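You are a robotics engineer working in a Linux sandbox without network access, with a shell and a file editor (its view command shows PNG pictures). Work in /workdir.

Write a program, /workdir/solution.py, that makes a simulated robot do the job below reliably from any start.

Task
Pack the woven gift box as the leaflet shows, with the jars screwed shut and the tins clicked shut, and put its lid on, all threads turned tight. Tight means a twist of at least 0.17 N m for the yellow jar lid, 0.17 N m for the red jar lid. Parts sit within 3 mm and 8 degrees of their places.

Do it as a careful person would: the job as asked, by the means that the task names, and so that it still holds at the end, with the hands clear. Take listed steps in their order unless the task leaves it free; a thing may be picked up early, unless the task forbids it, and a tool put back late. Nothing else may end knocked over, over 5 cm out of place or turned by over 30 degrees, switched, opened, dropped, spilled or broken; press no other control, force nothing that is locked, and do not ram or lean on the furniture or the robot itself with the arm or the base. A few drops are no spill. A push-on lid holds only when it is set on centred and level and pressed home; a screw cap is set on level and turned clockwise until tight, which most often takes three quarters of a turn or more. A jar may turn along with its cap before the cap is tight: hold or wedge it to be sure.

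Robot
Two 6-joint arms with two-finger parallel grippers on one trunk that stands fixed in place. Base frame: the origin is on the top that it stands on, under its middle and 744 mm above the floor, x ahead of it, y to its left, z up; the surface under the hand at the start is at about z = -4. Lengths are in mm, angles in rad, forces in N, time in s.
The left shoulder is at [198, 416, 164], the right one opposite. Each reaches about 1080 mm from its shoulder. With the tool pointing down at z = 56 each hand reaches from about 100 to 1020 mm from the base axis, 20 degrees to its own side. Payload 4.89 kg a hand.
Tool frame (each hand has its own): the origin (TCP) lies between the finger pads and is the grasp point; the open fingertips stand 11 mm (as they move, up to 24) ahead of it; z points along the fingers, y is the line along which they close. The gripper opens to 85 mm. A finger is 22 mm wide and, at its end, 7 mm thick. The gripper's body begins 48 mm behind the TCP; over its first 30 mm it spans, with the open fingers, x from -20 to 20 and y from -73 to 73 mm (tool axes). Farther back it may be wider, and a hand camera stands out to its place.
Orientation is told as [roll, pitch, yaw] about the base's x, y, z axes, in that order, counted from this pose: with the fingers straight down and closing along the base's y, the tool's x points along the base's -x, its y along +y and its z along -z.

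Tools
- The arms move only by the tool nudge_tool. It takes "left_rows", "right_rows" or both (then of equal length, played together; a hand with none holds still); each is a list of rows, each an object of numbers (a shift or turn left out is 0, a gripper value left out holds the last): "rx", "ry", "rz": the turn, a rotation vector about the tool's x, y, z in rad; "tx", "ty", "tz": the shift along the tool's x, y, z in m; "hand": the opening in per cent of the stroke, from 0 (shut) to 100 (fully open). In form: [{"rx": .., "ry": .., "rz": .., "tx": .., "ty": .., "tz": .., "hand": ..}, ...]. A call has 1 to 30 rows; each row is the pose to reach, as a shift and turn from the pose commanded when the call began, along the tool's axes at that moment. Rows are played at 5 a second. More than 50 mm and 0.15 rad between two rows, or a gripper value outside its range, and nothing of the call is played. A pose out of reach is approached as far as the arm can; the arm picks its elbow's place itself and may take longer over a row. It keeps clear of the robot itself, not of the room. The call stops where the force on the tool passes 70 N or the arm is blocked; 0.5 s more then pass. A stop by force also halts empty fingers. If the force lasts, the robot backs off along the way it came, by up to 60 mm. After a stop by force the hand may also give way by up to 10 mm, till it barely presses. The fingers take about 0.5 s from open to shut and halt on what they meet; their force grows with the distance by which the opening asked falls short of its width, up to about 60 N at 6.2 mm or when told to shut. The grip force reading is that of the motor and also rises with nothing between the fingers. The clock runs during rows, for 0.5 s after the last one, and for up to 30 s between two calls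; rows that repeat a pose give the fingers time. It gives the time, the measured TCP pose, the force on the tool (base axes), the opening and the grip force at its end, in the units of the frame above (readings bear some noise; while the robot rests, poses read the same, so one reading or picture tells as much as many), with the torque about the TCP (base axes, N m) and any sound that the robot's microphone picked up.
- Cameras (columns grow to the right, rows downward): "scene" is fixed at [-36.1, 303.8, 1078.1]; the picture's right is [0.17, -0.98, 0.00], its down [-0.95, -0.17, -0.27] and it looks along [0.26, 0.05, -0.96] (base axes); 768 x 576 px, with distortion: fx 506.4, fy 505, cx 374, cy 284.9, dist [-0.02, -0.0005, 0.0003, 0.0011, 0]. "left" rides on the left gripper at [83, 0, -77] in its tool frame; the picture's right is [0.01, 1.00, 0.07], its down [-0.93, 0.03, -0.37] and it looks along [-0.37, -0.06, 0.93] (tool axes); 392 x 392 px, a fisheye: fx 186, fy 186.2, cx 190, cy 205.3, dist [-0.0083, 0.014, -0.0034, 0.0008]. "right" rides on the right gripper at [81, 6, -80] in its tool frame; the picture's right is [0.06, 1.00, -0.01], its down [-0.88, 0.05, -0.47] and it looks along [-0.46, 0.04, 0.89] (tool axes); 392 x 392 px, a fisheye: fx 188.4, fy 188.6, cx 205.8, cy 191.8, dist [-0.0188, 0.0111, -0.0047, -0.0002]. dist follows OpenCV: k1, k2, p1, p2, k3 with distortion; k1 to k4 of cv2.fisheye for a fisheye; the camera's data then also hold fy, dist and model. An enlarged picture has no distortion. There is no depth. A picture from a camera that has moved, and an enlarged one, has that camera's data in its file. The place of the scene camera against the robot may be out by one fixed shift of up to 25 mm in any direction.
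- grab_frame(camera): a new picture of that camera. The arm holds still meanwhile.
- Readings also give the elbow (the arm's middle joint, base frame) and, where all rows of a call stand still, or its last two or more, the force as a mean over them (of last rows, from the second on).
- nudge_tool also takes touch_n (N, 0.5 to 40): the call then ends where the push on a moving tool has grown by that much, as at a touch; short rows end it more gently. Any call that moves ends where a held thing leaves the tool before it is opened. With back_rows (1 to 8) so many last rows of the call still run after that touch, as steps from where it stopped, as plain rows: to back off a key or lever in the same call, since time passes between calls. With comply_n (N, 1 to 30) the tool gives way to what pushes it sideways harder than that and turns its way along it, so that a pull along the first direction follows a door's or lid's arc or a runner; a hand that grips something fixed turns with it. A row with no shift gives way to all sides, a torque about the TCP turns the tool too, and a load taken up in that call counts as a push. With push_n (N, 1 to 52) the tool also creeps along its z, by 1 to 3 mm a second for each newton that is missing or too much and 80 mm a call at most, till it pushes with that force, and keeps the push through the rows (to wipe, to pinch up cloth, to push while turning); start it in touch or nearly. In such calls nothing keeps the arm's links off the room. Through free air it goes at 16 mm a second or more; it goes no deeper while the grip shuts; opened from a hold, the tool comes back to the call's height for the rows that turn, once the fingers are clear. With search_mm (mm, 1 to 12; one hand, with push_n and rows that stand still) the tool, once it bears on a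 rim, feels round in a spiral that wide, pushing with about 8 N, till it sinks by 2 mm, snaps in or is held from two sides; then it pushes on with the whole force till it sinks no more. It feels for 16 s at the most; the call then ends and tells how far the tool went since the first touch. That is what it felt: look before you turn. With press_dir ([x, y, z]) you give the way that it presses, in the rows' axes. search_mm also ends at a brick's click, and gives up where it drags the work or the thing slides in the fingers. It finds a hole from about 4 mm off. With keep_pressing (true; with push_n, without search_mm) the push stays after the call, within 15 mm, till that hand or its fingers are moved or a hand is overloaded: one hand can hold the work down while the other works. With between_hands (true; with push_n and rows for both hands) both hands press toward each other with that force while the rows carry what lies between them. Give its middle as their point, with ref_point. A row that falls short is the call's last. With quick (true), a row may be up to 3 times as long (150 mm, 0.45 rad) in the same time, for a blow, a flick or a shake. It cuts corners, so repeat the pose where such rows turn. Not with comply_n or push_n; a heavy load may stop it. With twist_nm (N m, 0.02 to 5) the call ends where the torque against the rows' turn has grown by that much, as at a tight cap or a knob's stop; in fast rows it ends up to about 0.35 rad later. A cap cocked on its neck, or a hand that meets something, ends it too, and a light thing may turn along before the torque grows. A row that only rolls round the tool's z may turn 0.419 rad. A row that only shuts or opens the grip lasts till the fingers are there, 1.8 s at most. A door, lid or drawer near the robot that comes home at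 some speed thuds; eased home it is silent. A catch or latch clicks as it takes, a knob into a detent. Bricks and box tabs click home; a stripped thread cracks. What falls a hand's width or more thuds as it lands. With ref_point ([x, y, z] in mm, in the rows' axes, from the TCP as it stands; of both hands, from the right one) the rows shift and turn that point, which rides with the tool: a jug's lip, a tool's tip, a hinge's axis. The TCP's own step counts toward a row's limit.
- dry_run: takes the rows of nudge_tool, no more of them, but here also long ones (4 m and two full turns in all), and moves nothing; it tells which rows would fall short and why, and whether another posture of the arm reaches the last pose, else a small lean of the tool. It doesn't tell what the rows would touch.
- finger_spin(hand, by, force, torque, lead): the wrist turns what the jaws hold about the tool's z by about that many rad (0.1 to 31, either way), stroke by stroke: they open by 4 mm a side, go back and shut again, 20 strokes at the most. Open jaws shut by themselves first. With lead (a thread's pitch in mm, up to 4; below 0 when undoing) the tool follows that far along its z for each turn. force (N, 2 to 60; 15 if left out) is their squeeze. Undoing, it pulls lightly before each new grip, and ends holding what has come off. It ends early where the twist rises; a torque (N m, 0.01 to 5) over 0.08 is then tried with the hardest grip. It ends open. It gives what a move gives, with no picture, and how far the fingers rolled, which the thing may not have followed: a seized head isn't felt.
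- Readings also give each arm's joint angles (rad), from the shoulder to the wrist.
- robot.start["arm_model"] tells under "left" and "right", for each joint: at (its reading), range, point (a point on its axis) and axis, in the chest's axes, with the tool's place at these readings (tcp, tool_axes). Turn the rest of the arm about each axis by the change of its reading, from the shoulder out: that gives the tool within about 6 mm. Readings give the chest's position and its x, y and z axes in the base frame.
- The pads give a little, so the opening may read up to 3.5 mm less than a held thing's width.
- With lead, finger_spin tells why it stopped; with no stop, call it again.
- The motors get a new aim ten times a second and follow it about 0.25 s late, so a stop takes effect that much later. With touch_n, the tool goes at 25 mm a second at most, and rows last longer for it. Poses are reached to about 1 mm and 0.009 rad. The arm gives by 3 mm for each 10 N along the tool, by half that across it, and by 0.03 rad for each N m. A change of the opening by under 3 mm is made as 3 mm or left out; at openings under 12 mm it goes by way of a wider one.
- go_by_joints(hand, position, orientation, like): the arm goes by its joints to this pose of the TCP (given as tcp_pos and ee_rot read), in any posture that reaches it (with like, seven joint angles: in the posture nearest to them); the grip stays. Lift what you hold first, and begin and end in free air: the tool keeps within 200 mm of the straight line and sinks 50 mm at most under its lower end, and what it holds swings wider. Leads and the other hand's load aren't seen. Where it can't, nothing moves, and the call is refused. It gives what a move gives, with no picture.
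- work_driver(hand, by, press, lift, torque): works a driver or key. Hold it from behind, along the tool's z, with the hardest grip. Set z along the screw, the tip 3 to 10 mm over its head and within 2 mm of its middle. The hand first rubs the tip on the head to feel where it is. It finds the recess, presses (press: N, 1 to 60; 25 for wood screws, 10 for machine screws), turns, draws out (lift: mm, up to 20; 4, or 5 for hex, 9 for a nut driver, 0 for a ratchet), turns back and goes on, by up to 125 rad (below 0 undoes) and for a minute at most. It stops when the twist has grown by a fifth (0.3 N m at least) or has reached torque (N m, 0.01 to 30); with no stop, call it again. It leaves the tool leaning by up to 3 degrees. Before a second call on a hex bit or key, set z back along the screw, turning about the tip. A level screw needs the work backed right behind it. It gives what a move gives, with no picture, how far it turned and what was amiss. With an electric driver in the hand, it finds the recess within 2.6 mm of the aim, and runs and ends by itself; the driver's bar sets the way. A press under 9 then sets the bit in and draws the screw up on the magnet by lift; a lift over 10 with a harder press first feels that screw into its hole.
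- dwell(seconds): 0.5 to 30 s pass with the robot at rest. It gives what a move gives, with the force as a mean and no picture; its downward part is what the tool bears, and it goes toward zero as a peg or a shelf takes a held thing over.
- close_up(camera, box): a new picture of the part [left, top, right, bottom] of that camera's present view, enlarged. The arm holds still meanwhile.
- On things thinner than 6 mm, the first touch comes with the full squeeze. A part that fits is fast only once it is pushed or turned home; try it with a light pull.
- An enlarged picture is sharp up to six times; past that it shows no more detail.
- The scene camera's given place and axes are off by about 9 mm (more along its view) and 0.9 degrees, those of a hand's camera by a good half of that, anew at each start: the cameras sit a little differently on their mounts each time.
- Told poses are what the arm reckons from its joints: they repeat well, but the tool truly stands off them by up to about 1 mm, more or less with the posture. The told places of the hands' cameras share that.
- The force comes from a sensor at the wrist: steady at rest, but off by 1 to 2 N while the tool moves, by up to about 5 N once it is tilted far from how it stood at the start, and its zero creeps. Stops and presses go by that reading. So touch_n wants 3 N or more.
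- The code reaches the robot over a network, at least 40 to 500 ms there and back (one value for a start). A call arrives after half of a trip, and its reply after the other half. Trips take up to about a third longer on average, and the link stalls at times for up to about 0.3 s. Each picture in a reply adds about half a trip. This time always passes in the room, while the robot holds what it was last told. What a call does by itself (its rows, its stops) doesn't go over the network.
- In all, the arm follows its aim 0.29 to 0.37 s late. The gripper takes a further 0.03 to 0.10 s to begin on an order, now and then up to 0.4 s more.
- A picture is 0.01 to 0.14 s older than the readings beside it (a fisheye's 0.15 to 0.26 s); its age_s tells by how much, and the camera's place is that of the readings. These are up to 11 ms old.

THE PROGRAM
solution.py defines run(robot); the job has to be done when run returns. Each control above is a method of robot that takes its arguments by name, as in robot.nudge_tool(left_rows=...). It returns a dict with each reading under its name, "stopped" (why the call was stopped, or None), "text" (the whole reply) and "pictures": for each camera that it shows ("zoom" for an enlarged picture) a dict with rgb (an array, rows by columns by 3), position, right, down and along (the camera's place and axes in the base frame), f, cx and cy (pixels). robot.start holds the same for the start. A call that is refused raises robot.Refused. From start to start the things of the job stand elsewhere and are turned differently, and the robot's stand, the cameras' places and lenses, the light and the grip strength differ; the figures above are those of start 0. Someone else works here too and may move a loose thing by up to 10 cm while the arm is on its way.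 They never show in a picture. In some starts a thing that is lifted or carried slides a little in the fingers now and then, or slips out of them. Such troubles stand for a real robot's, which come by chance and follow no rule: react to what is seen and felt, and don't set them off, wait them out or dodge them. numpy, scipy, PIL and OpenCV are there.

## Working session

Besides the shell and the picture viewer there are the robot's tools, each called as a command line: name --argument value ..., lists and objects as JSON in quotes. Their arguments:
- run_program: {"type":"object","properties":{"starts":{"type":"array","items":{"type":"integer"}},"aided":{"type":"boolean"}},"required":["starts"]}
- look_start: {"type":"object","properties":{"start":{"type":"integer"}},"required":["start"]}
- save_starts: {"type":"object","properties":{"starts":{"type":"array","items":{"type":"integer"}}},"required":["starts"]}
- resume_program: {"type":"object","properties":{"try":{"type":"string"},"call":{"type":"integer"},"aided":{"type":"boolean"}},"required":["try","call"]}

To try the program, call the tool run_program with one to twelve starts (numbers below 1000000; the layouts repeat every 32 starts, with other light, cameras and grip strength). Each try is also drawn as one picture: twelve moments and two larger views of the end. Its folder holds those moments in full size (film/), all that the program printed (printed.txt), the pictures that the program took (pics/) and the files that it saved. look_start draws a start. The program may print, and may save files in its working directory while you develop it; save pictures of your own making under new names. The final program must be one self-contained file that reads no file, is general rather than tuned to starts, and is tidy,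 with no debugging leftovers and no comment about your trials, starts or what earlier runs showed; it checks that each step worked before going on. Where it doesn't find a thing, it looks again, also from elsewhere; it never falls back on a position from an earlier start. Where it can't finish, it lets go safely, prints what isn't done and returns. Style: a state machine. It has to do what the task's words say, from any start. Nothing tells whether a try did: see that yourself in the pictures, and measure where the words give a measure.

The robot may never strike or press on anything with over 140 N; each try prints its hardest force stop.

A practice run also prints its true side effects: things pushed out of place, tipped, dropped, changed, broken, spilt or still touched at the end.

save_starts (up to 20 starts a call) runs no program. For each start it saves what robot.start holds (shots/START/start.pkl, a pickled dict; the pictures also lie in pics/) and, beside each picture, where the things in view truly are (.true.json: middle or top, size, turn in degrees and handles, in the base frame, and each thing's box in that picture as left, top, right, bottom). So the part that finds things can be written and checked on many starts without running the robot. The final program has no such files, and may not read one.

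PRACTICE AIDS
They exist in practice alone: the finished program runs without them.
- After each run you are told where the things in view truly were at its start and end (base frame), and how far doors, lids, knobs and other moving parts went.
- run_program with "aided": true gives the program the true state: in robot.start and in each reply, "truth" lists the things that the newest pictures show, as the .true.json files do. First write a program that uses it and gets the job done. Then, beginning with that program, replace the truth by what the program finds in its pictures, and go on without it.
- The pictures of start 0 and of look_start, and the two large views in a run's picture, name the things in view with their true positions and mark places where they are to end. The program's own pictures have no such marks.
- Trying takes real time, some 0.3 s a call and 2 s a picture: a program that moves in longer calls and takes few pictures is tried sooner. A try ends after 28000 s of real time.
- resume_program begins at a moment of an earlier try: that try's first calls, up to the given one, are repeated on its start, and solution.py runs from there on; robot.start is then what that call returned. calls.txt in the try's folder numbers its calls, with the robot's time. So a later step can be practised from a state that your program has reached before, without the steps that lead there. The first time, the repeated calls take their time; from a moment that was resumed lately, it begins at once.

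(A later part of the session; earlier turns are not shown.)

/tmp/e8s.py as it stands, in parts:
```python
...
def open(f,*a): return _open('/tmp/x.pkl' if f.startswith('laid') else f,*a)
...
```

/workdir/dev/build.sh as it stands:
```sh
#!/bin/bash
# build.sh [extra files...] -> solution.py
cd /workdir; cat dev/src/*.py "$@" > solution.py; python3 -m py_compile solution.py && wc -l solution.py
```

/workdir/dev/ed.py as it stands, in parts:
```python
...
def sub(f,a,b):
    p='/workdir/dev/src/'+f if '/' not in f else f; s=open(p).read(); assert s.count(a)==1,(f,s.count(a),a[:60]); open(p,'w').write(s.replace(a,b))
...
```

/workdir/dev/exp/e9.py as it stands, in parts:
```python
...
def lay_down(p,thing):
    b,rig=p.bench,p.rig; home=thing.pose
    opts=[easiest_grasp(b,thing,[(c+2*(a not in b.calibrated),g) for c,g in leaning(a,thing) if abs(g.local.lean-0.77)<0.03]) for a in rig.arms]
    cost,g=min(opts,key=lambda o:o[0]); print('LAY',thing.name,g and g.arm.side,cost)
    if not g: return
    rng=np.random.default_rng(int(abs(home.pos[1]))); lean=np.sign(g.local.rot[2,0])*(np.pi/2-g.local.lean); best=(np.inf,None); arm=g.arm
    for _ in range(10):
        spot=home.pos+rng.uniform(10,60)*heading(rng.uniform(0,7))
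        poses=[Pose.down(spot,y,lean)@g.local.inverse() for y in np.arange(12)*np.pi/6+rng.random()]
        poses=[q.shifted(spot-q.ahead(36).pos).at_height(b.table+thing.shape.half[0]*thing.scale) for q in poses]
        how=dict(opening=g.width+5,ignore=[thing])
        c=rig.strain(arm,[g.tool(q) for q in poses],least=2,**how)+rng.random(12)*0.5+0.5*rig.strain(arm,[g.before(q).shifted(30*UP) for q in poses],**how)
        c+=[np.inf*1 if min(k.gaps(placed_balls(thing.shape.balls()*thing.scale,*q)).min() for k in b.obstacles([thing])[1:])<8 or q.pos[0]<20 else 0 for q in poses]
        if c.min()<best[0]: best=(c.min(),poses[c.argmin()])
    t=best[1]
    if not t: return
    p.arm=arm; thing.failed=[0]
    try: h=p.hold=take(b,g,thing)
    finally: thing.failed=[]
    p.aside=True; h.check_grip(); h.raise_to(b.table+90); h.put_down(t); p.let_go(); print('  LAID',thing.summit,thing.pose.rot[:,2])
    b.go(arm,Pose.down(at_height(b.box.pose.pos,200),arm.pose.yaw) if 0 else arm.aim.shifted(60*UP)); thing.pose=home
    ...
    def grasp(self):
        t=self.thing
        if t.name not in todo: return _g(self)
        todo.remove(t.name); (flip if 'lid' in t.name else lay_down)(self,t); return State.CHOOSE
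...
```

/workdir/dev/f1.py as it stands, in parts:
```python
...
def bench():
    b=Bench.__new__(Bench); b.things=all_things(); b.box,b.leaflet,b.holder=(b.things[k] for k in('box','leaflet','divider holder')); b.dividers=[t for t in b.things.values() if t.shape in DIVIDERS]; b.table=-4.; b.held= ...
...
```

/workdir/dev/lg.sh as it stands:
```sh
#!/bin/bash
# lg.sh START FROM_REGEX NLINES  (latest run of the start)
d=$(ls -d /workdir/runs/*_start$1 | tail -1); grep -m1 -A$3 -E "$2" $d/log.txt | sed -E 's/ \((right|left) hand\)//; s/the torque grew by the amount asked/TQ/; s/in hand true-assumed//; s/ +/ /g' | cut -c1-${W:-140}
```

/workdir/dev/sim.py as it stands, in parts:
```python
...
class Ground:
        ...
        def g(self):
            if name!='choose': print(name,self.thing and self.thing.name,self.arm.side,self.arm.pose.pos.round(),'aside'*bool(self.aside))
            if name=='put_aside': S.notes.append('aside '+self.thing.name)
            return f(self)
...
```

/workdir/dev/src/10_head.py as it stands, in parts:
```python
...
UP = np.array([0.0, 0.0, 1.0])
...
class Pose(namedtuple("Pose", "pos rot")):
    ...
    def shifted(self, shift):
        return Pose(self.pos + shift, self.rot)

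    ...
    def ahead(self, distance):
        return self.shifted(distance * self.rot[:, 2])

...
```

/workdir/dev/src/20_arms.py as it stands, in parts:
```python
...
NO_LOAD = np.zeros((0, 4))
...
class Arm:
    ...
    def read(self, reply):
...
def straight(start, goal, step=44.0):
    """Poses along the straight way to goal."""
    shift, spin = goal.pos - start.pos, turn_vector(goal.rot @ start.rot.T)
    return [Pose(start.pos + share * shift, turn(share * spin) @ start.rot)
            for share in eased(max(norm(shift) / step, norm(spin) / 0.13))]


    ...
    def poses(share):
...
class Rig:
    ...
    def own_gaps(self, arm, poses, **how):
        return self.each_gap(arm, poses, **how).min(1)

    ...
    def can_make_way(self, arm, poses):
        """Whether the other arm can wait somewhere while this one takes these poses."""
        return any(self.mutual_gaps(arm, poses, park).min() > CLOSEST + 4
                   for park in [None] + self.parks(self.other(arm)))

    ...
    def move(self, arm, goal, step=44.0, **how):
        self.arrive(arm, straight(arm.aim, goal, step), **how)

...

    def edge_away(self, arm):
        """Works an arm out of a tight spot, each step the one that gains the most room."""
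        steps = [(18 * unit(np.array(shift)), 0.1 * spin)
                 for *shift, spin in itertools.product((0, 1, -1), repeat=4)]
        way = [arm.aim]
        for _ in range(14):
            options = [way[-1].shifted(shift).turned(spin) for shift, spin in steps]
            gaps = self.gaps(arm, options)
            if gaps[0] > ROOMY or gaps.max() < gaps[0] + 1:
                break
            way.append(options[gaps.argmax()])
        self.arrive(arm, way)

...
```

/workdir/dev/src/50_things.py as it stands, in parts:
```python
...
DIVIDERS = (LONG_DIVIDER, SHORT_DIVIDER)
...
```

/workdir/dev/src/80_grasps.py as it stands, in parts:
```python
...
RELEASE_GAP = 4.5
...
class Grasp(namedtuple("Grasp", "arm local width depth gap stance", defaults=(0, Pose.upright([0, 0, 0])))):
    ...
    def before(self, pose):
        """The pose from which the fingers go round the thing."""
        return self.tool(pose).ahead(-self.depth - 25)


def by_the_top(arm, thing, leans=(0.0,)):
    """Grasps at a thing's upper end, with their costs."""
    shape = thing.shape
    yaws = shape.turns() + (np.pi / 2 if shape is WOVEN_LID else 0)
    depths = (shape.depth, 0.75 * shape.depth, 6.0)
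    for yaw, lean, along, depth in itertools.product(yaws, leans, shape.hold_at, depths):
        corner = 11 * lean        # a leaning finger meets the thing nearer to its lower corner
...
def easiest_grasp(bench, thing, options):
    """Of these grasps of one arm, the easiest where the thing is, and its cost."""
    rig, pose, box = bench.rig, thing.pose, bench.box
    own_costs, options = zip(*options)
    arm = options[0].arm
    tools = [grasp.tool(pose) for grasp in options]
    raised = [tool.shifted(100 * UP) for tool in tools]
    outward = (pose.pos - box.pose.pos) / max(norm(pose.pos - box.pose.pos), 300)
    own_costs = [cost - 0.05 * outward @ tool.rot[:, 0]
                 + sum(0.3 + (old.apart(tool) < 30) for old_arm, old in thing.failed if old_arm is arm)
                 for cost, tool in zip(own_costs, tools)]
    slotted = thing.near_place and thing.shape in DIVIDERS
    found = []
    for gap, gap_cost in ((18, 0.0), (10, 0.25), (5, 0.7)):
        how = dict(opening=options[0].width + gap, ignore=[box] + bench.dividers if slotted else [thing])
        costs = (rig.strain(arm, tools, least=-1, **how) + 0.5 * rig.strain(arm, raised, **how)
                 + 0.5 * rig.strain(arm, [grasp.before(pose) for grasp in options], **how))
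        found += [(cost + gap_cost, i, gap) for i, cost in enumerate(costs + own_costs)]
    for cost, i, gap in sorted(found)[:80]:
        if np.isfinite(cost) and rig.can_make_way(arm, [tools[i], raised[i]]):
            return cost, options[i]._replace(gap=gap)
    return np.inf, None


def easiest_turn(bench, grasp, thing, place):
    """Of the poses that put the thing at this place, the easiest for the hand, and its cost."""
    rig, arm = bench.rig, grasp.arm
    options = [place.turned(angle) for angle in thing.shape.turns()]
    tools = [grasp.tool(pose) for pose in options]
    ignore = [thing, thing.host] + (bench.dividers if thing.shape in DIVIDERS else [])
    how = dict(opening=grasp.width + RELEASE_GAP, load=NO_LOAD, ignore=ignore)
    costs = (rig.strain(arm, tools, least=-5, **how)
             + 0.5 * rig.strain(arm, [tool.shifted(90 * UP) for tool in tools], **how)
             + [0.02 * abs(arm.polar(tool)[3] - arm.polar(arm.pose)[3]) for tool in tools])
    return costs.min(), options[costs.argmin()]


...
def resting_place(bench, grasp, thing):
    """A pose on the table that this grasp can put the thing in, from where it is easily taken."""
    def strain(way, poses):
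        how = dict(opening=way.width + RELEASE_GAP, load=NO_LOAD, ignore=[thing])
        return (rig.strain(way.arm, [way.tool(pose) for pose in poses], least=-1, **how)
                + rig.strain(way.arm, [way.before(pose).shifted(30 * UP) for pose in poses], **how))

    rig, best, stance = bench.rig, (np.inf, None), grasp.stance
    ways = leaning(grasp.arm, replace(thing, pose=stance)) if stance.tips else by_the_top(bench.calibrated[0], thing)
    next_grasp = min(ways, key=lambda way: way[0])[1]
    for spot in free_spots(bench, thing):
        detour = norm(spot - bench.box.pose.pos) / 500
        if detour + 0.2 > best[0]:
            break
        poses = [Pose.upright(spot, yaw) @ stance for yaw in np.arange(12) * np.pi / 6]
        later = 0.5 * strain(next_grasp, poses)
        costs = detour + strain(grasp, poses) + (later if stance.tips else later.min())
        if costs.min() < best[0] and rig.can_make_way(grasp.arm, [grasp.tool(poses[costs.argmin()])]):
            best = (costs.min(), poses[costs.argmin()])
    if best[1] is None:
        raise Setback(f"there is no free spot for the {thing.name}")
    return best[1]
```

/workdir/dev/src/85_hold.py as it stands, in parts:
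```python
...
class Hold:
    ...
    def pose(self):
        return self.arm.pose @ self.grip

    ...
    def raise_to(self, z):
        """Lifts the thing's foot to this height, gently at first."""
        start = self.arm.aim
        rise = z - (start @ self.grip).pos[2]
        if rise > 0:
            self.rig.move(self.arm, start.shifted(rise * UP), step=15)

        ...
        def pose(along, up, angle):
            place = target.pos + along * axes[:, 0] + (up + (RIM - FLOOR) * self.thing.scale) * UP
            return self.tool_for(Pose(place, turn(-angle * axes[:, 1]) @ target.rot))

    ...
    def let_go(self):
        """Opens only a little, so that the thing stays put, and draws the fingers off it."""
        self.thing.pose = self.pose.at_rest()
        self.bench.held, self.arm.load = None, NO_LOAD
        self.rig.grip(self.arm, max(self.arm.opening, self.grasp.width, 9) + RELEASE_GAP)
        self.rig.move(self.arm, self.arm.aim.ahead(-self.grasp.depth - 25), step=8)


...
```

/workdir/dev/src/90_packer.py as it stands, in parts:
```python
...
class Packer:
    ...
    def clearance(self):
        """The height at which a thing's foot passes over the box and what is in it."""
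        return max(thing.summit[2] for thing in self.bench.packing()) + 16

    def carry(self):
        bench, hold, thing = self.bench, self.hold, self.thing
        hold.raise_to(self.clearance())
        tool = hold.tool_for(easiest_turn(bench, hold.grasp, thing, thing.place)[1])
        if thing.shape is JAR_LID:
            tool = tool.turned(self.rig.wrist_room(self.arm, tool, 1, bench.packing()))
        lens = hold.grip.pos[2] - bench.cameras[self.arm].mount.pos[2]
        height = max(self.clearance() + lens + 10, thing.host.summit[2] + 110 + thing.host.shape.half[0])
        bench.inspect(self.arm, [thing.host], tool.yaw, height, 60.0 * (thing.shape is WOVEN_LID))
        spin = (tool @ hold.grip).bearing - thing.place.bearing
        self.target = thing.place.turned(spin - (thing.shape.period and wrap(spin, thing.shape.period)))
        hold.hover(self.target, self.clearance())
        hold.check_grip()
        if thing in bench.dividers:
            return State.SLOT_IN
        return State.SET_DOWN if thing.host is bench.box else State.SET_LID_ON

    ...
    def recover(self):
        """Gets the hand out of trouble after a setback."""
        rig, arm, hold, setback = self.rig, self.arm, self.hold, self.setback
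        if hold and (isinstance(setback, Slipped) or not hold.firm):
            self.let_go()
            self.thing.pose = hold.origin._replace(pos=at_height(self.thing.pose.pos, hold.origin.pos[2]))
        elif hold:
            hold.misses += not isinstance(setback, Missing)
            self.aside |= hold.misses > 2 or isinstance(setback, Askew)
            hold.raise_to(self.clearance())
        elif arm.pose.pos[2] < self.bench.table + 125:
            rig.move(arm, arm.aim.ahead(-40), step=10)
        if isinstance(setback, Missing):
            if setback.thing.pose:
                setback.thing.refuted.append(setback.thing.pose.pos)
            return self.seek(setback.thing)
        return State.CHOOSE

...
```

```bash
cd /workdir && cat > /tmp/e.py <<'EOF'
exec(open('/workdir/dev/ed.py').read())
F='80_grasps.py'
sub(F,'''        return self.tool(pose).ahead(-self.depth - 25)
''','''        return self.tool(pose).ahead(-self.depth - 25)

    def has_room(self, rig, pose, ignore):
        """Whether the hand can come to a thing in this pose, and lift it from there."""
        tool = self.tool(pose)
        way = straight(tool, self.before(pose), 15) + [tool, tool.shifted(100 * UP)]
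        gaps = rig.own_gaps(self.arm, way, opening=self.width + self.gap, load=NO_LOAD, ignore=ignore)
        return gaps.min() > -1 and rig.can_make_way(self.arm, way)
''')
sub(F,'''    slotted = thing.near_place and thing.shape in DIVIDERS
''','''    ignore = [box] + bench.dividers if thing.near_place and thing.shape in DIVIDERS else [thing]
''')
sub(F,"ignore=[box] + bench.dividers if slotted else [thing])","ignore=ignore)")
sub(F,'''        if np.isfinite(cost) and rig.can_make_way(arm, [tools[i], raised[i]]):
            return cost, options[i]._replace(gap=gap)
''','''        grasp = options[i]._replace(gap=gap)
        if np.isfinite(cost) and grasp.has_room(rig, pose, ignore):
            return cost, grasp
''')
sub(F,"rig.can_make_way(grasp.arm, [grasp.tool(poses[costs.argmin()])]):","grasp._replace(gap=RELEASE_GAP).has_room(rig, poses[costs.argmin()], [thing]):")
sub('20_arms.py','''    def edge_away(self, arm):''','''    def back_out(self, arm, goal, step):
        """Goes straight to goal; if the arm is in its own way there, gets some room instead."""
        try:
            self.move(arm, goal, step)
        except Slipped:
            raise
        except Setback:
            self.edge_away(arm)

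    def edge_away(self, arm):''')
sub('90_packer.py',"            rig.move(arm, arm.aim.ahead(-40), step=10)","            rig.back_out(arm, arm.aim.ahead(-40), 10)")
sub('90_packer.py',"            hold.raise_to(self.clearance())\n        elif","            rig.back_out(arm, arm.aim.shifted(max(self.clearance() - hold.pose.pos[2], 0) * UP), 15)\n        elif")
sub('85_hold.py',"self.rig.move(self.arm, self.arm.aim.ahead(-self.grasp.depth - 25), step=8)","self.rig.back_out(self.arm, self.arm.aim.ahead(-self.grasp.depth - 25), 8)")
sub('/workdir/dev/exp/e9.py',"if c.min()<best[0]:","if c.min()<best[0] and g._replace(gap=5).has_room(rig,poses[c.argmin()],[thing]):")
EOF
python3 /tmp/e.py; grep -n "^def straight" -A8 dev/src/20_arms.py; V=1 python3 dev/sim.py 'range(48,60)' 0 dev/exp/e9.py | cut -c1-900 | sed -E "s/'(lean|aside) [a-z ]+': [0-9]+,? ?//g"
```

```text
172:def straight(start, goal, step=44.0):
173-    """Poses along the straight way to goal."""
174-    shift, spin = goal.pos - start.pos, turn_vector(goal.rot @ start.rot.T)
175-    return [Pose(start.pos + share * shift, turn(share * spin) @ start.rot)
176-            for share in eased(max(norm(shift) / step, norm(spin) / 0.13))]
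177-
178-
179-def swept(arm, start, goal, summit, bulge=0.0):
180-    """Poses along a way that swings round the arm's foot, at least this high and further out by bulge."""
49 OK 1346 cpu 38 {'refused': 1, }  {'GRASP: the right arm does not reach [260. 273. 135.]': 1} 
48 OK 1326 cpu 40 {}   
51 OK 1129 cpu 27 {}   
50 OK 1284 cpu 39 {}   
52 OK 1370 cpu 43 {}   
53 OK 1330 cpu 40 {}   
54 OK 1198 cpu 29 {}   
55 OK 1192 cpu 28 {}   
57 OK 1303 cpu 29 {}   
56 OK 1260 cpu 42 {}  {'GRASP: the right arm has no free way to [389. 378. 139.]': 1} 
58 OK 1052 cpu 25 {}   
59 OK 1467 cpu 50 {'refused': 1, }  {'GRASP: the fingers met something at the blue tin': 1} 
```

```bash
cd /workdir && dev/build.sh dev/exp/h.py dev/exp/e9.py
```

```text
2543 solution.py
```

run_program --starts '[48,49,50,51,52,54,55,56]' --aided true

```text
start 48: the program ran to its end; ended at 1507 s after 776 calls; force stops 0; side effects: none; picture: runs/026_start48/film.png
truly, at the start (base frame, mm): woven gift box middle [344.0, 145.0, 15.0], turned -99.0 degrees; woven lid middle [365.0, -77.0, 31.0], turned -104.0 degrees; long divider middle [512.0, 124.0, 16.0], turned 89.0 degrees; short divider middle [448.0, 125.0, 16.0], turned -92.0 degrees; short divider middle [480.0, 125.0, 16.0], turned 89.0 degrees; yellow turmeric jar middle [275.0, 314.0, 26.0], turned -136.0 degrees; red ginger jar middle [251.0, -23.0, 26.0], turned 55.0 degrees; green fingerroot tin middle [188.0, 65.0, 26.0], turned 97.0 degrees; blue galangal tin middle [527.0, 353.0, 26.0], turned -82.0 degrees; white tea carton middle [354.0, 429.0, 27.0], turned 95.0 degrees; purple tea carton middle [494.0, 469.0, 27.0], turned -149.0 degrees; yellow jar lid middle [402.0, 277.0, -1.0], turned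 -103.0 degrees; red jar lid middle [228.0, 392.0, -1.0], turned -1.0 degrees; green tin lid middle [420.0, 500.0, -1.0], turned -81.0 degrees; blue tin lid middle [242.0, 165.0, -1.0], turned 154.0 degrees; leaflet middle [655.0, 124.0, 115.0], turned -95.0 degrees
truly, at the end (base frame, mm): woven gift box middle [345.0, 143.0, 15.0], turned -100.0 degrees; woven lid middle [345.0, 144.0, 63.0], turned -100.0 degrees; long divider middle [345.0, 143.0, 16.0], turned 80.0 degrees; short divider middle [350.0, 170.0, 16.0], turned -10.0 degrees; yellow turmeric jar middle [328.0, 200.0, 30.0], turned 137.0 degrees; green fingerroot tin middle [381.0, 192.0, 30.0], turned -145.0 degrees; white tea carton middle [319.0, 148.0, 32.0], turned 80.0 degrees; purple tea carton middle [372.0, 137.0, 32.0], turned 80.0 degrees; yellow jar lid middle [328.0, 200.0, 60.0], turned -30.0 degrees; green tin lid middle [381.0, 192.0, 60.0], turned -90.0 degrees; leaflet middle [587.0, -613.0, 115.0], turned -95.0 degrees; hopper middle [441.0, -462.0, 13.0], turned -101.0 degrees; brass collar middle [393.0, -366.0, 1.0], turned -41.0 degrees; powder box middle [312.0, -400.0, 11.0], turned -149.0 degrees; cone burr middle [368.0, -304.0, 10.0], turned -62.0 degrees; rhizome middle [289.0, 688.0, 0.0], turned -98.0 degrees

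start 49: the program ran to its end; ended at 2034 s after 1048 calls; force stops 0; side effects: none; picture: runs/026_start49/film.png
truly, at the start (base frame, mm): woven gift box middle [256.0, 48.0, 20.0], turned -78.0 degrees; woven lid middle [442.0, -137.0, 37.0], turned 103.0 degrees; long divider middle [486.0, 240.0, 21.0], turned 98.0 degrees; short divider middle [418.0, 230.0, 21.0], turned -81.0 degrees; short divider middle [452.0, 235.0, 21.0], turned -81.0 degrees; yellow turmeric jar middle [186.0, 369.0, 31.0], turned -49.0 degrees; red ginger jar middle [236.0, -314.0, 31.0], turned -6.0 degrees; green fingerroot tin middle [246.0, 201.0, 31.0], turned -30.0 degrees; blue galangal tin middle [344.0, 352.0, 31.0], turned -106.0 degrees; white tea carton middle [440.0, 446.0, 32.0], turned 26.0 degrees; purple tea carton middle [315.0, -144.0, 32.0], turned 90.0 degrees; yellow jar lid middle [309.0, 275.0, 2.0], turned 25.0 degrees; red jar lid middle [308.0, 432.0, 2.0], turned 6.0 degrees; green tin lid middle [170.0, 472.0, 2.0], turned -86.0 degrees; blue tin lid middle [119.0, 223.0, 2.0], turned 168.0 degrees; pan carrier middle [317.0, 728.0, 0.0], turned -109.0 degrees
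truly, at the end (base frame, mm): woven gift box middle [256.0, 48.0, 20.0], turned -78.0 degrees; woven lid middle [257.0, 49.0, 71.0], turned 102.0 degrees; long divider middle [256.0, 48.0, 21.0], turned 102.0 degrees; short divider middle [262.0, 20.0, 21.0], turned 12.0 degrees; short divider middle [250.0, 76.0, 21.0], turned 12.0 degrees; yellow turmeric jar middle [216.0, 98.0, 36.0], turned -24.0 degrees; red ginger jar middle [239.0, -14.0, 36.0], turned -24.0 degrees; green fingerroot tin middle [271.0, 110.0, 36.0], turned -21.0 degrees; blue galangal tin middle [296.0, -2.0, 36.0], turned -18.0 degrees; white tea carton middle [228.0, 42.0, 37.0], turned 12.0 degrees; purple tea carton middle [284.0, 54.0, 37.0], turned 102.0 degrees; yellow jar lid middle [216.0, 98.0, 68.0], turned 34.0 degrees; red jar lid middle [239.0, -14.0, 68.0], turned -113.0 degrees; green tin lid middle [271.0, 110.0, 68.0], turned -74.0 degrees; blue tin lid middle [296.0, -2.0, 68.0], turned 121.0 degrees; hopper middle [514.0, -471.0, 16.0], turned -100.0 degrees
truly, parts that move: yellow key slides from 0 (shut) to 2 (open) mm: -0 at the start, -0 to -0 on the way, -0 at the end

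start 50: the program ran to its end; ended at 1430 s after 676 calls; force stops 0; side effects: none; picture: runs/026_start50/film.png
truly, at the start (base frame, mm): woven gift box middle [288.0, 37.0, 17.0], turned 98.0 degrees; woven lid middle [378.0, -291.0, 35.0], turned -97.0 degrees; long divider middle [480.0, -18.0, 18.0], turned 89.0 degrees; short divider middle [410.0, -17.0, 18.0], turned 89.0 degrees; short divider middle [445.0, -17.0, 18.0], turned 89.0 degrees; yellow turmeric jar middle [339.0, -127.0, 29.0], turned -105.0 degrees; red ginger jar middle [330.0, 385.0, 29.0], turned 126.0 degrees; blue galangal tin middle [220.0, -111.0, 29.0], turned 144.0 degrees; white tea carton middle [177.0, -212.0, 30.0], turned 47.0 degrees; purple tea carton middle [378.0, 307.0, 30.0], turned -25.0 degrees; yellow jar lid middle [481.0, 144.0, -1.0], turned 173.0 degrees; red jar lid middle [449.0, 264.0, -1.0], turned 116.0 degrees; green tin lid middle [398.0, 425.0, -1.0], turned 65.0 degrees; leaflet middle [626.0, 9.0, 125.0], turned -94.0 degrees; slotted holder middle [445.0, -17.0, 1.0], turned -91.0 degrees; pan carrier middle [461.0, 640.0, -3.0], turned -52.0 degrees
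truly, at the end (base frame, mm): woven gift box middle [290.0, 38.0, 17.0], turned 98.0 degrees; woven lid middle [292.0, 38.0, 70.0], turned -82.0 degrees; long divider middle [290.0, 38.0, 18.0], turned 98.0 degrees; short divider middle [286.0, 67.0, 18.0], turned 8.0 degrees; short divider middle [294.0, 9.0, 18.0], turned 8.0 degrees; yellow turmeric jar middle [253.0, 92.0, 34.0], turned -39.0 degrees; red ginger jar middle [270.0, -23.0, 34.0], turned 116.0 degrees; green fingerroot tin middle [311.0, 101.0, 34.0], turned -107.0 degrees; blue galangal tin middle [328.0, -15.0, 34.0], turned -134.0 degrees; white tea carton middle [261.0, 34.0, 35.0], turned 8.0 degrees; purple tea carton middle [319.0, 42.0, 35.0], turned -82.0 degrees; yellow jar lid middle [253.0, 92.0, 66.0], turned 104.0 degrees; red jar lid middle [270.0, -23.0, 67.0], turned -8.0 degrees; hopper middle [462.0, -506.0, 11.0], turned -108.0 degrees; brass collar middle [383.0, -440.0, 1.0], turned -83.0 degrees; cone burr middle [306.0, -454.0, 9.0], turned -74.0 degrees
truly, parts that move: yellow key slides from 0 (shut) to 2 (open) mm: -0 at the start, -0 to -0 on the way, -0 at the end

start 51: the program ran to its end; ended at 1719 s after 810 calls; force stops 0; side effects: none; picture: runs/026_start51/film.png
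truly, at the start (base frame, mm): woven gift box middle [212.0, -38.0, 22.0], turned 84.0 degrees; woven lid middle [432.0, -258.0, 39.0], turned 70.0 degrees; long divider middle [407.0, -24.0, 23.0], turned 119.0 degrees; short divider middle [347.0, -57.0, 23.0], turned 119.0 degrees; short divider middle [377.0, -40.0, 23.0], turned 119.0 degrees; yellow turmeric jar middle [460.0, 220.0, 33.0], turned -136.0 degrees; red ginger jar middle [346.0, 222.0, 33.0], turned 78.0 degrees; green fingerroot tin middle [303.0, 448.0, 33.0], turned -167.0 degrees; blue galangal tin middle [360.0, 133.0, 33.0], turned 74.0 degrees; purple tea carton middle [469.0, -26.0, 34.0], turned -130.0 degrees; white tea carton middle [148.0, -179.0, 34.0], turned -158.0 degrees; yellow jar lid middle [354.0, 359.0, 4.0], turned -53.0 degrees; red jar lid middle [243.0, 336.0, 4.0], turned 151.0 degrees; green tin lid middle [463.0, 324.0, 4.0], turned -84.0 degrees; blue tin lid middle [530.0, 357.0, 4.0], turned 17.0 degrees; leaflet middle [645.0, 33.0, 120.0], turned -94.0 degrees
truly, at the end (base frame, mm): woven gift box middle [212.0, -37.0, 22.0], turned 84.0 degrees; woven lid middle [213.0, -38.0, 73.0], turned 84.0 degrees; long divider middle [212.0, -37.0, 23.0], turned 84.0 degrees; short divider middle [215.0, -9.0, 23.0], turned 174.0 degrees; short divider middle [210.0, -66.0, 23.0], turned 174.0 degrees; yellow turmeric jar middle [190.0, 23.0, 38.0], turned 168.0 degrees; red ginger jar middle [178.0, -91.0, 38.0], turned -3.0 degrees; green fingerroot tin middle [247.0, 16.0, 38.0], turned 96.0 degrees; blue galangal tin middle [235.0, -97.0, 38.0], turned -20.0 degrees; purple tea carton middle [184.0, -35.0, 39.0], turned -96.0 degrees; white tea carton middle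 [241.0, -40.0, 39.0], turned -6.0 degrees; yellow jar lid middle [190.0, 23.0, 70.0], turned 64.0 degrees; red jar lid middle [178.0, -91.0, 70.0], turned -9.0 degrees; green tin lid middle [247.0, 16.0, 70.0], turned -151.0 degrees; blue tin lid middle [235.0, -98.0, 71.0], turned -49.0 degrees; rhizome middle [340.0, 627.0, 8.0], turned 117.0 degrees

start 52: the program ran to its end; ended at 2186 s after 867 calls; force stops 0; side effects: gift tamarind broken; picture: runs/026_start52/film.png
truly, at the start (base frame, mm): woven gift box middle [246.0, 39.0, 14.0], turned 108.0 degrees; woven lid middle [423.0, -298.0, 31.0], turned 168.0 degrees; long divider middle [446.0, -79.0, 15.0], turned 67.0 degrees; short divider middle [386.0, -54.0, 15.0], turned 67.0 degrees; short divider middle [416.0, -67.0, 15.0], turned 67.0 degrees; yellow turmeric jar middle [154.0, -117.0, 25.0], turned -144.0 degrees; red ginger jar middle [254.0, 222.0, 25.0], turned 50.0 degrees; green fingerroot tin middle [485.0, 348.0, 25.0], turned -72.0 degrees; blue galangal tin middle [450.0, 240.0, 25.0], turned -20.0 degrees; white tea carton middle [360.0, 364.0, 26.0], turned -144.0 degrees; purple tea carton middle [308.0, -107.0, 26.0], turned -96.0 degrees; yellow jar lid middle [590.0, 275.0, -2.0], turned 1.0 degrees; red jar lid middle [442.0, 136.0, -2.0], turned -124.0 degrees; green tin lid middle [147.0, 271.0, -2.0], turned -67.0 degrees; blue tin lid middle [304.0, 412.0, -2.0], turned -68.0 degrees; leaflet middle [633.0, 20.0, 125.0], turned -95.0 degrees
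truly, at the end (base frame, mm): woven gift box middle [245.0, 40.0, 14.0], turned 107.0 degrees; woven lid middle [423.0, -298.0, 31.0], turned 168.0 degrees; long divider middle [246.0, 40.0, 15.0], turned 107.0 degrees; short divider middle [237.0, 66.0, 15.0], turned 17.0 degrees; short divider middle [254.0, 15.0, 15.0], turned 17.0 degrees; yellow turmeric jar middle [204.0, 85.0, 30.0], turned -120.0 degrees; red ginger jar middle [237.0, -20.0, 30.0], turned -28.0 degrees; green fingerroot tin middle [255.0, 101.0, 30.0], turned 56.0 degrees; blue galangal tin middle [287.0, -3.0, 30.0], turned -18.0 degrees; white tea carton middle [360.0, 364.0, 26.0], turned -144.0 degrees; purple tea carton middle [348.0, 154.0, 9.0], turned 95.0 degrees; yellow jar lid middle [204.0, 85.0, 60.0], turned -77.0 degrees; red jar lid middle [237.0, -20.0, 60.0], turned 57.0 degrees; green tin lid middle [255.0, 101.0, 60.0], turned 10.0 degrees; blue tin lid middle [287.0, -3.0, 60.0], turned 8.0 degrees; brass collar middle [428.0, -442.0, 0.0], turned -149.0 degrees

start 54: the program ran to its end; ended at 2406 s after 1106 calls; force stops 0; side effects: none; picture: runs/026_start54/film.png
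truly, at the start (base frame, mm): woven gift box middle [308.0, 111.0, 16.0], turned -82.0 degrees; woven lid middle [278.0, -104.0, 33.0], turned -178.0 degrees; long divider middle [480.0, 112.0, 17.0], turned 88.0 degrees; short divider middle [412.0, 114.0, 17.0], turned -91.0 degrees; short divider middle [446.0, 113.0, 17.0], turned 88.0 degrees; yellow turmeric jar middle [118.0, 193.0, 27.0], turned -146.0 degrees; red ginger jar middle [204.0, 458.0, 27.0], turned -70.0 degrees; green fingerroot tin middle [138.0, 84.0, 27.0], turned -122.0 degrees; blue galangal tin middle [408.0, 344.0, 27.0], turned 65.0 degrees; white tea carton middle [209.0, 287.0, 28.0], turned 79.0 degrees; purple tea carton middle [319.0, 415.0, 28.0], turned -179.0 degrees; yellow jar lid middle [403.0, 206.0, -2.0], turned 83.0 degrees; red jar lid middle [323.0, 508.0, -2.0], turned 178.0 degrees; green tin lid middle [174.0, 354.0, -2.0], turned 153.0 degrees; blue tin lid middle [27.0, 243.0, -2.0], turned -87.0 degrees; leaflet middle [609.0, 136.0, 123.0], turned -87.0 degrees
truly, at the end (base frame, mm): woven gift box middle [306.0, 111.0, 16.0], turned -83.0 degrees; woven lid middle [278.0, -103.0, 33.0], turned -178.0 degrees; long divider middle [306.0, 112.0, 17.0], turned 98.0 degrees; short divider middle [303.0, 139.0, 17.0], turned -173.0 degrees; short divider middle [311.0, 84.0, 17.0], turned -172.0 degrees; yellow turmeric jar middle [270.0, 164.0, 32.0], turned 176.0 degrees; red ginger jar middle [286.0, 51.0, 32.0], turned -169.0 degrees; green fingerroot tin middle [326.0, 171.0, 32.0], turned -114.0 degrees; blue galangal tin middle [343.0, 59.0, 32.0], turned 102.0 degrees; white tea carton middle [209.0, 287.0, 28.0], turned 79.0 degrees; purple tea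 carton middle [319.0, 415.0, 28.0], turned -179.0 degrees; yellow jar lid middle [270.0, 164.0, 64.0], turned -179.0 degrees; red jar lid middle [286.0, 51.0, 64.0], turned -64.0 degrees; green tin lid middle [326.0, 171.0, 64.0], turned 175.0 degrees; blue tin lid middle [-10.0, 58.0, 12.0], turned -155.0 degrees; hopper middle [457.0, -422.0, 12.0], turned -87.0 degrees

start 55: the program ran to its end; ended at 1766 s after 877 calls; force stops 0; side effects: none; picture: runs/026_start55/film.png
truly, at the start (base frame, mm): woven gift box middle [313.0, -4.0, 21.0], turned -81.0 degrees; woven lid middle [490.0, -232.0, 38.0], turned 176.0 degrees; long divider middle [469.0, 102.0, 22.0], turned 106.0 degrees; short divider middle [385.0, 77.0, 17.0], turned 99.0 degrees; short divider middle [437.0, 92.0, 22.0], turned 106.0 degrees; yellow turmeric jar middle [278.0, -178.0, 32.0], turned -117.0 degrees; red ginger jar middle [297.0, 305.0, 32.0], turned -43.0 degrees; green fingerroot tin middle [113.0, 160.0, 32.0], turned 38.0 degrees; blue galangal tin middle [485.0, 412.0, 32.0], turned 56.0 degrees; purple tea carton middle [198.0, 424.0, 33.0], turned -12.0 degrees; white tea carton middle [169.0, -36.0, 33.0], turned -138.0 degrees; yellow jar lid middle [389.0, 354.0, 4.0], turned 68.0 degrees; red jar lid middle [298.0, 209.0, 4.0], turned -136.0 degrees; green tin lid middle [423.0, 428.0, 4.0], turned -173.0 degrees; blue tin lid middle [374.0, 286.0, 4.0], turned -175.0 degrees; leaflet middle [612.0, 55.0, 123.0], turned -89.0 degrees
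truly, at the end (base frame, mm): woven gift box middle [316.0, -4.0, 21.0], turned -81.0 degrees; woven lid middle [315.0, -4.0, 71.0], turned 99.0 degrees; purple tea carton middle [289.0, -8.0, 38.0], turned 98.0 degrees; green tin lid middle [335.0, 55.0, 68.0], turned -81.0 degrees; blue tin lid middle [353.0, -55.0, 68.0], turned 118.0 degrees; hopper middle [438.0, -528.0, 16.0], turned -92.0 degrees; brass collar middle [428.0, -359.0, 6.0], turned -121.0 degrees; cone burr middle [352.0, -376.0, 14.0], turned -124.0 degrees; leaflet middle [605.0, -689.0, 123.0], turned -90.0 degrees; ring burr middle [277.0, -390.0, 8.0], turned -32.0 degrees; powder box middle [285.0, -546.0, 15.0], turned -77.0 degrees; rhizome middle [269.0, 627.0, 8.0], turned 94.0 degrees
truly, parts that move: yellow key slides from 0 (shut) to 2 (open) mm: -0 at the start, -0 to -0 on the way, -0 at the end

start 56: the program ran to its end; ended at 1619 s after 726 calls; force stops 0; side effects: none; picture: runs/026_start56/film.png
truly, at the start (base frame, mm): woven gift box middle [326.0, 90.0, 23.0], turned -91.0 degrees; woven lid middle [386.0, -246.0, 40.0], turned -92.0 degrees; long divider middle [495.0, -13.0, 24.0], turned 93.0 degrees; short divider middle [427.0, -17.0, 24.0], turned 93.0 degrees; short divider middle [461.0, -15.0, 24.0], turned 93.0 degrees; yellow turmeric jar middle [469.0, 382.0, 34.0], turned 17.0 degrees; red ginger jar middle [205.0, -159.0, 34.0], turned -83.0 degrees; green fingerroot tin middle [303.0, 266.0, 34.0], turned -143.0 degrees; blue galangal tin middle [238.0, 352.0, 34.0], turned 169.0 degrees; white tea carton middle [350.0, 444.0, 35.0], turned 21.0 degrees; purple tea carton middle [158.0, 23.0, 35.0], turned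 -161.0 degrees; yellow jar lid middle [182.0, 160.0, 6.0], turned -15.0 degrees; red jar lid middle [46.0, 155.0, 6.0], turned 89.0 degrees; green tin lid middle [421.0, 266.0, 6.0], turned -81.0 degrees; blue tin lid middle [222.0, 413.0, 6.0], turned 105.0 degrees; leaflet middle [636.0, 76.0, 130.0], turned -86.0 degrees
truly, at the end (base frame, mm): woven gift box middle [325.0, 89.0, 23.0], turned -92.0 degrees; woven lid middle [325.0, 90.0, 74.0], turned -91.0 degrees; long divider middle [324.0, 89.0, 24.0], turned 88.0 degrees; short divider middle [324.0, 61.0, 24.0], turned 179.0 degrees; short divider middle [325.0, 117.0, 24.0], turned 178.0 degrees; yellow turmeric jar middle [298.0, 146.0, 39.0], turned 18.0 degrees; red ginger jar middle [295.0, 34.0, 39.0], turned -60.0 degrees; green fingerroot tin middle [356.0, 145.0, 39.0], turned -110.0 degrees; blue galangal tin middle [352.0, 32.0, 39.0], turned 137.0 degrees; white tea carton middle [296.0, 91.0, 40.0], turned -2.0 degrees; purple tea carton middle [354.0, 88.0, 40.0], turned -91.0 degrees; yellow jar lid middle [298.0, 146.0, 71.0], turned 76.0 degrees; red jar lid middle [295.0, 34.0, 71.0], turned 127.0 degrees; green tin lid middle [356.0, 145.0, 70.0], turned -128.0 degrees; blue tin lid middle [352.0, 32.0, 70.0], turned 89.0 degrees; brass collar middle [521.0, -402.0, 7.0], turned -28.0 degrees
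truly, parts that move: yellow key slides from 0 (shut) to 2 (open) mm: -0 at the start, -0 to -0 on the way, -0 at the end
```

```bash
cd /workdir; for s in 48 49 50 51 52 54 55 56; do echo "== $s"; awk '/^[A-Z_]+ /{st=$0; sub(/ t [0-9.]+.*/,"",st)} /^LAY |^FLIP /{print $1,$2,$3} /^[A-Z_]+:|SLID|False\)|Traceback|Error|Not done|packed and/{print (($0~/^[A-Z_]+:|SLID/)? "[" st "] ":"") $0}' runs/026_start$s/log.txt | sed -E 's/\] [A-Z_]+: /] /; s/the [a-z]+ [a-z]+ is not where it was last seen/MISSING/' | cut -c1-150 | awk '{k=$0; gsub(/[-0-9. ]+/,"",k); if(k==p){n++}else{if(n)print "   ...x" n; n=0; print}; p=k}END{if(n)print "   ...x" n}'; done
```

```text
== 48
LAY yellow jar
[GRASP yellow jar right # 193] MISSING
LAY green tin
[GRASP green tin right # 287] MISSING
   => [('green tin', [1.85, 0.32, 0.0], False)]
LAY purple carton
[GRASP purple carton left # 615] MISSING
[GRASP purple carton right # 628] the purple carton is the other way up
[GRASP purple carton left # 635] the fingers do not hold the purple carton
[GRASP purple carton left # 647] MISSING
[GRASP purple carton right # 662] the purple carton is the other way up
The box is packed and its lid is on.
== 49
LAY red jar
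[GRASP red jar right # 228] MISSING
[GRASP red jar right # 242] the red jar is the other way up
LAY green tin
[GRASP green tin right # 307] MISSING
[GRASP green tin left # 322] the green tin is the other way up
FLIP yellow lid
[GRASP yellow lid right # 434] the yellow lid is the other way up
   => [('yellow jar', [1.78, -0.8, 0.0], False)]
   => [('red jar', [3.65, -0.5, 0.0], False)]
[CALIBRATE white carton left # 722] the box is not where it was last seen
   ...x2
   => [('white carton', [1.54, 2.83, 0.0], False)]
[GRASP white carton left # 919] the fingers met something at the white carton
   => [('yellow jar', [0.43, 0.93, 0.0], True), ('red jar', [0.36, 0.96, 0.0], True), ('green tin', [0.5, 1.02, 0.0], True), ('blue tin', [0.37, 0.69,
[CARRY woven lid left # 1007] the woven lid does not sit right in the fingers
The box is packed and its lid is on.
== 50
LAY yellow jar
[LAY yellow jar right 1.2281255317708142] the fingers do not hold the yellow jar
[GRASP yellow jar right # 186] MISSING
LAY blue tin
[GRASP blue tin right # 293] MISSING
[GRASP blue tin left # 306] the blue tin is the other way up
[FASTEN red lid right # 428] the red lid still turns
[CARRY woven lid right # 648]    grip w 25.6/25.8 F 96 first [0.0 0.0 0.0] sup 0.57 SLID [3.9 0.0 0.0]
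[SET_DOWN woven lid right # 655] the woven lid stopped 12 mm short of its place
[CARRY woven lid right # 658]    grip w 25.6/25.8 F 96 first [0.0 0.0 0.0] sup 0.53 SLID [3.7 0.0 0.0]
The box is packed and its lid is on.
== 51
[CARRY long divider left # 87] it slipped out of the fingers
   ...x1
LAY red jar
[LAY red jar left 1.1543746584976942] it slipped out of the fingers
[GRASP red jar left # 232] MISSING
[PUT_ASIDE red jar right # 255] it slipped out of the fingers
[GRASP red jar right # 258] MISSING
[CARRY red jar left # 296] it slipped out of the fingers
[GRASP red jar left # 299] MISSING
[GRASP red jar right # 312] the red jar is the other way up
   => [('red jar', [0.95, 3.11, 0.0], False)]
LAY blue tin
[LAY blue tin left 1.122288280155025] MISSING
[CARRY yellow lid left # 452]    grip w 40.3/41.1 F 47 first [-0.1  0.0  0.5] sup 0.87 SLID [0.0 0.0 3.1]
   => [('red jar', [2.04, -0.6, 0.0], False)]
   => [('blue tin', [2.54, 0.88, 0.0], False)]
LAY white carton
[GRASP white carton left # 704] MISSING
[CARRY woven lid left # 787]    grip w 24.5/25.1 F 50 first [ 0.0 -0.0  0.3] sup 0.82 SLID [0.0 0.0 4.0]
The box is packed and its lid is on.
== 52
LAY yellow jar
[LAY yellow jar right 1.183935276952853] it slipped out of the fingers
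[GRASP yellow jar right # 184] MISSING
LAY green tin
[GRASP green tin right # 294] MISSING
FLIP red lid
[PUT_ASIDE red lid right # 452] it slipped out of the fingers
[GRASP red lid right # 455] MISSING
[GRASP red lid right # 470] the red lid is the other way up
   => [('blue tin', [5.44, -0.24, 0.0], False)]
[CARRY purple carton right # 676] it slipped out of the fingers
[GRASP purple carton right # 679] MISSING
[GRASP purple carton left # 709] the fingers do not hold the purple carton
[GRASP purple carton right # 721] the fingers do not hold the purple carton
[GRASP purple carton left # 734] the fingers do not hold the purple carton
[GRASP purple carton right # 746] the fingers do not hold the purple carton
[GRASP purple carton left # 759] the fingers do not hold the purple carton
[GRASP purple carton right # 771] the fingers do not hold the purple carton
[GRASP purple carton left # 784] the fingers do not hold the purple carton
[GRASP purple carton right # 796] the fingers do not hold the purple carton
[GRASP purple carton left # 809] the fingers do not hold the purple carton
[GRASP purple carton right # 821] the fingers do not hold the purple carton
[GRASP purple carton left # 834] the fingers do not hold the purple carton
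[GRASP purple carton right # 846] the fingers do not hold the purple carton
[GRASP purple carton right # 859] MISSING
Not done: purple carton, white carton, woven lid.
== 54
LAY yellow jar
[LAY yellow jar right 1.4849740892025567] the yellow jar met something over the table
LAY blue tin
[LAY blue tin right 1.1426022177418194] it slipped out of the fingers
[GRASP blue tin right # 303] MISSING
[GRASP blue tin right # 317] the blue tin is the other way up
[PUT_ASIDE blue tin right # 348] it slipped out of the fingers
[GRASP blue tin right # 366] the fingers do not hold the blue tin
   => [('blue tin', [2.57, 4.42, 0.0], False)]
[CARRY red lid left # 515]    grip w 40.7/40.9 F 43 first [-0.5  0.0  1.2] sup 0.86 SLID [ 0.0  0.0 -4.2]
   => [('red jar', [2.53, 0.51, 0.0], False)]
[CARRY green lid right # 595]    grip w 41.6/41.9 F 44 first [-0.2  0.0  0.1] sup 0.93 SLID [0.0 0.0 5.6]
[PUT_ASIDE blue lid left # 638] it slipped out of the fingers
[GRASP blue lid left # 642] MISSING
[SEARCH blue lid left # 645] the blue lid cannot be taken where it seems to be
   ...x1
[SEARCH blue lid left # 665] MISSING
   ...x1
[SEARCH blue lid left # 746] the blue lid cannot be taken where it seems to be
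   ...x1
[SEARCH blue lid left # 824] MISSING
   ...x1
[SEARCH blue lid left # 905] the blue lid cannot be taken where it seems to be
[SEARCH blue lid left # 945] MISSING
   ...x1
[SEARCH blue lid left # 1023] the blue lid cannot be taken where it seems to be
[SEARCH blue lid left # 1064] MISSING
Not done: blue lid, purple carton, white carton, woven lid.
== 55
LAY red jar
[GRASP red jar left # 212] MISSING
[PUT_ASIDE red jar right # 236] it slipped out of the fingers
   => [('red jar', [0.55, 5.31, 0.0], False)]
   ...x5
LAY blue tin
[GRASP blue tin left # 453] MISSING
[GRASP blue tin right # 467] the blue tin is the other way up
[GRASP blue tin left # 489] MISSING
FLIP green lid
[PUT_ASIDE green lid left # 635] it slipped out of the fingers
[GRASP green lid left # 639] MISSING
[GRASP green lid left # 654] the green lid is the other way up
[CARRY woven lid left # 858]    grip w 24.3/24.6 F 42 first [ 1.5 -0.0  0.6] sup 0.82 SLID [-1.4  0.0  0.0]
The box is packed and its lid is on.
== 56
LAY yellow jar
[GRASP yellow jar left # 221] MISSING
LAY green tin
[GRASP green tin left # 316] MISSING
[GRASP green tin left # 329] the green tin is the other way up
[GRASP blue tin left # 374] the fingers met something at the blue tin
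   => [('red jar', [1.81, 0.32, 0.0], False)]
[GRASP woven lid left # 678] MISSING
The box is packed and its lid is on.
```

```bash
cd /workdir && dev/lg.sh 52 "^GRASP purple" 50; echo; dev/lg.sh 48 "^GRASP purple carton left # 635" 26
```

```text
GRASP purple carton right # 668 t 1650.2 yaw 1.5 lean 0.0 [12, 18] False
 m84 purple carton [ 307.7 -106.8 -10.1] d [-0.6 0.5 0.0] sup 0.98 0.98 err [-0.3 0.2 0.5] 
 m85 purple carton [ 307.7 -106.8 -10.0] d [-0.0 0.0 -0.7] sup 0.99 0.98 err [-0.3 0.2 0.5] 
 grip w 36.7/38.2 F 6 
CARRY purple carton right # 676 t 1668.3
 # 677 row 7: the held thing left the tool [ 307.6 -107.2 143.7] yaw 1.47 lean [ 1 -2] F [-1 1 -1] T 0.0 w 36.7
CARRY: it slipped out of the fingers
GRASP purple carton right # 679 t 1674.9 yaw 1.5 lean 0.0 [12, 18] False
 m86 purple carton [ 298.3 -106.4 -9.3] d [-9.5 0.9 0.0] sup 0.30 0.32 err [47.3 -3.4 17.5] TILT 90 
GRASP: the purple carton is not where it was last seen
SEARCH purple carton right # 682 t 1679.7
 find purple carton [(0.57, 1)] [ 287.4 -106.5 7.6] err [ 0.7 -1.0 -1.4] TILT 90
GRASP purple carton left # 692 t 1697.4 yaw 3.1 lean 1.6 [48, 18] True
 m87 purple carton [ 250.9 -103.4 -9.3] d [-36.5 3.0 -16.9] sup 0.91 0.82 err [-0.1 -0.4 0.8] TILT 90 tips 1
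 grip w 37.1/38.2 F 5 
PUT_ASIDE purple carton left # 703 t 1732.7
 # 707 touch_n=4 row 13: touch [351.1 90.5 23.3] yaw 0.52 lean [-2 -1] F [0 0 1] T 0.03 w 36.7
GRASP purple carton left # 709 t 1754.7 yaw 0.5 lean 0.8 [48, 18] True
 m88 purple carton [370.9 102.4 -9.3] d [ 31.4 18.6 -18.7] sup 0.95 0.90 err [0.9 0.4 0.8] TILT 90 tips 1
 # 718 row 3: the held thing left the tool crack [381.1 108.1 19.7] yaw 0.51 lean [-611 -344] F [ 2 -3 2] T -0.33 w 36.4
 grip w 36.4/38.2 F 0 
GRASP: the fingers do not hold the purple carton
GRASP purple carton right # 721 t 1782.7 yaw 0.5 lean 0.8 [48, 18] True
 m89 purple carton [368.3 106.0 -9.3] d [ 28.5 21.5 -19.1] sup 0.57 0.54 err [-1.7 4.0 0.8] TILT 90 tips 1
 grip w 35.6/38.2 F 0 
GRASP: the fingers do not hold the purple carton
GRASP purple carton left # 734 t 1816.3 yaw -2.6 lean 0.8 [48, 18] True
 m90 purple carton [363.7 111.5 -9.3] d [ 26.6 23.0 -19.1] sup 0.61 0.60 err [-2.3 3.5 0.8] TILT 90 tips 1
 grip w 35.3/38.2 F 0 
GRASP: the fingers do not hold the purple carton
GRASP purple carton right # 746 t 1850.9 yaw 0.5 lean 0.8 [48, 18] True
 m91 purple carton [361.2 117.2 -9.3] d [ 28.9 22.8 -19.1] sup 0.46 0.47 err [-0.8 4.2 0.8] TILT 90 tips 1
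 grip w 35.3/38.2 F 0 
GRASP: the fingers do not hold the purple carton
GRASP purple carton left # 759 t 1887.3 yaw 0.4 lean 0.8 [48, 18] True
 m92 purple carton [359.4 122.3 -9.3] d [ 31.2 18.9 -19.1] sup 0.53 0.53 err [-0.6 5.3 0.8] TILT 90 tips 1
 grip w 35.3/38.2 F 0 
GRASP: the fingers do not hold the purple carton
GRASP purple carton right # 771 t 1919.6 yaw 0.3 lean 0.8 [48, 18] True
 m93 purple carton [358.2 125.6 -9.3] d [ 32.8 14.7 -19.1] sup 0.55 0.54 err [-0.8 4.6 0.8] TILT 90 tips 1
 grip w 35.3/38.2 F 0 
GRASP: the fingers do not hold the purple carton
GRASP purple carton left # 784 t 1953.7 yaw 0.3 lean 0.8 [48, 18] True
 m94 purple carton [357.3 131.0 -9.3] d [ 33.2 15.9 -19.1] sup 0.66 0.54 err [0.3 5.0 0.8] TILT 90 tips 1
 grip w 35.3/38.2 F 0 
GRASP: the fingers do not hold the purple carton
GRASP purple carton right # 796 t 1986.0 yaw -2.9 lean 0.8 [48, 18] True
 m95 purple carton [353.4 136.3 -9.3] d [ 31.2 12.6 -19.1] sup 0.45 0.38 err [-0.6 4.3 0.8] TILT 90 tips 1
 grip w 35.3/38.2 F 0 
GRASP: the fingers do not hold the purple carton
GRASP purple carton left # 809 t 2021.4 yaw -2.9 lean 0.8 [48, 18] True

GRASP purple carton left # 635 t 1262.8 yaw -1.5 lean 0.8 [48, 18] True
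 m81 purple carton [530.2 451.8 -7.4] d [ -3.0 35.4 -18.8] sup 0.72 0.46 err [ 0.2 -0.2 0.3] TILT 90 tips 1
 grip w 34.8/37.5 F 0 
GRASP: the fingers do not hold the purple carton
GRASP purple carton left # 647 t 1290.0 yaw 1.7 lean 0.8 [48, 18] True
 m82 purple carton [523.0 441.6 -7.4] d [-10.7 24.8 -18.8] sup 0.11 0.12 err [-6.0 53.6 0.3] TILT 90 tips 1
GRASP: the purple carton is not where it was last seen
SEARCH purple carton left # 652 t 1300.6
 find purple carton [(0.52, 1)] [524.5 422.9 8.0] err [-0.8 -0.1 -3.0] TILT 90
GRASP purple carton right # 662 t 1313.5 yaw -1.5 lean 1.0 [48, 18] True
 m83 purple carton [529.1 387.5 -7.4] d [ 4.6 -35.3 -15.4] sup 0.99 0.99 err [ 0.1 -0.5 0.3] TILT 90 tips 1
GRASP: the purple carton is the other way up
GRASP purple carton left # 667 t 1323.6 yaw -1.5 lean 0.8 [48, 18] True
 m84 purple carton [529.3 387.8 -7.4] d [ -3.4 35.3 -18.8] sup 0.73 0.49 err [ 0.3 -0.2 0.3] TILT 90 tips 1
 grip w 37.2/37.5 F 10 
PUT_ASIDE purple carton left # 677 t 1349.5
 # 680 touch_n=4 row 14: touch [201.6 140.9 38.4] yaw -1.57 lean [ -1 710] F [ 0 -1 -3] T 0.03 w 37.2
GRASP purple carton left # 682 t 1366.2 yaw 0.0 lean 0.0 [12, 18] False
 m85 purple carton [201.9 151.2 -8.7] d [0.4 0.7 0.0] sup 0.98 0.98 err [0.9 0.2 0.8] 
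 m86 purple carton [202.0 151.2 -8.2] d [ 0.1 0.1 -0.8] sup 0.99 0.98 err [1.0 0.2 0.8] 
 grip w 37.6/37.5 F 8 
CARRY purple carton left # 690 t 1379.8
 m87 box [345.5 143.0 -7.6] d [-0.1 -0.0 0.1] sup 0.94 0.91 err [ 0.5 -0.0 0.9] 
 grip w 37.6/37.5 F 7 
SET_DOWN purple carton left # 696 t 1391.2
 # 699 touch_n=4.0 row 3: touch [372.2 137.4 77.7] yaw 1.39 lean [0 0] F [0 0 1] T 0.02 w 37.6
CHECK purple carton left # 701 t 1403.6
```

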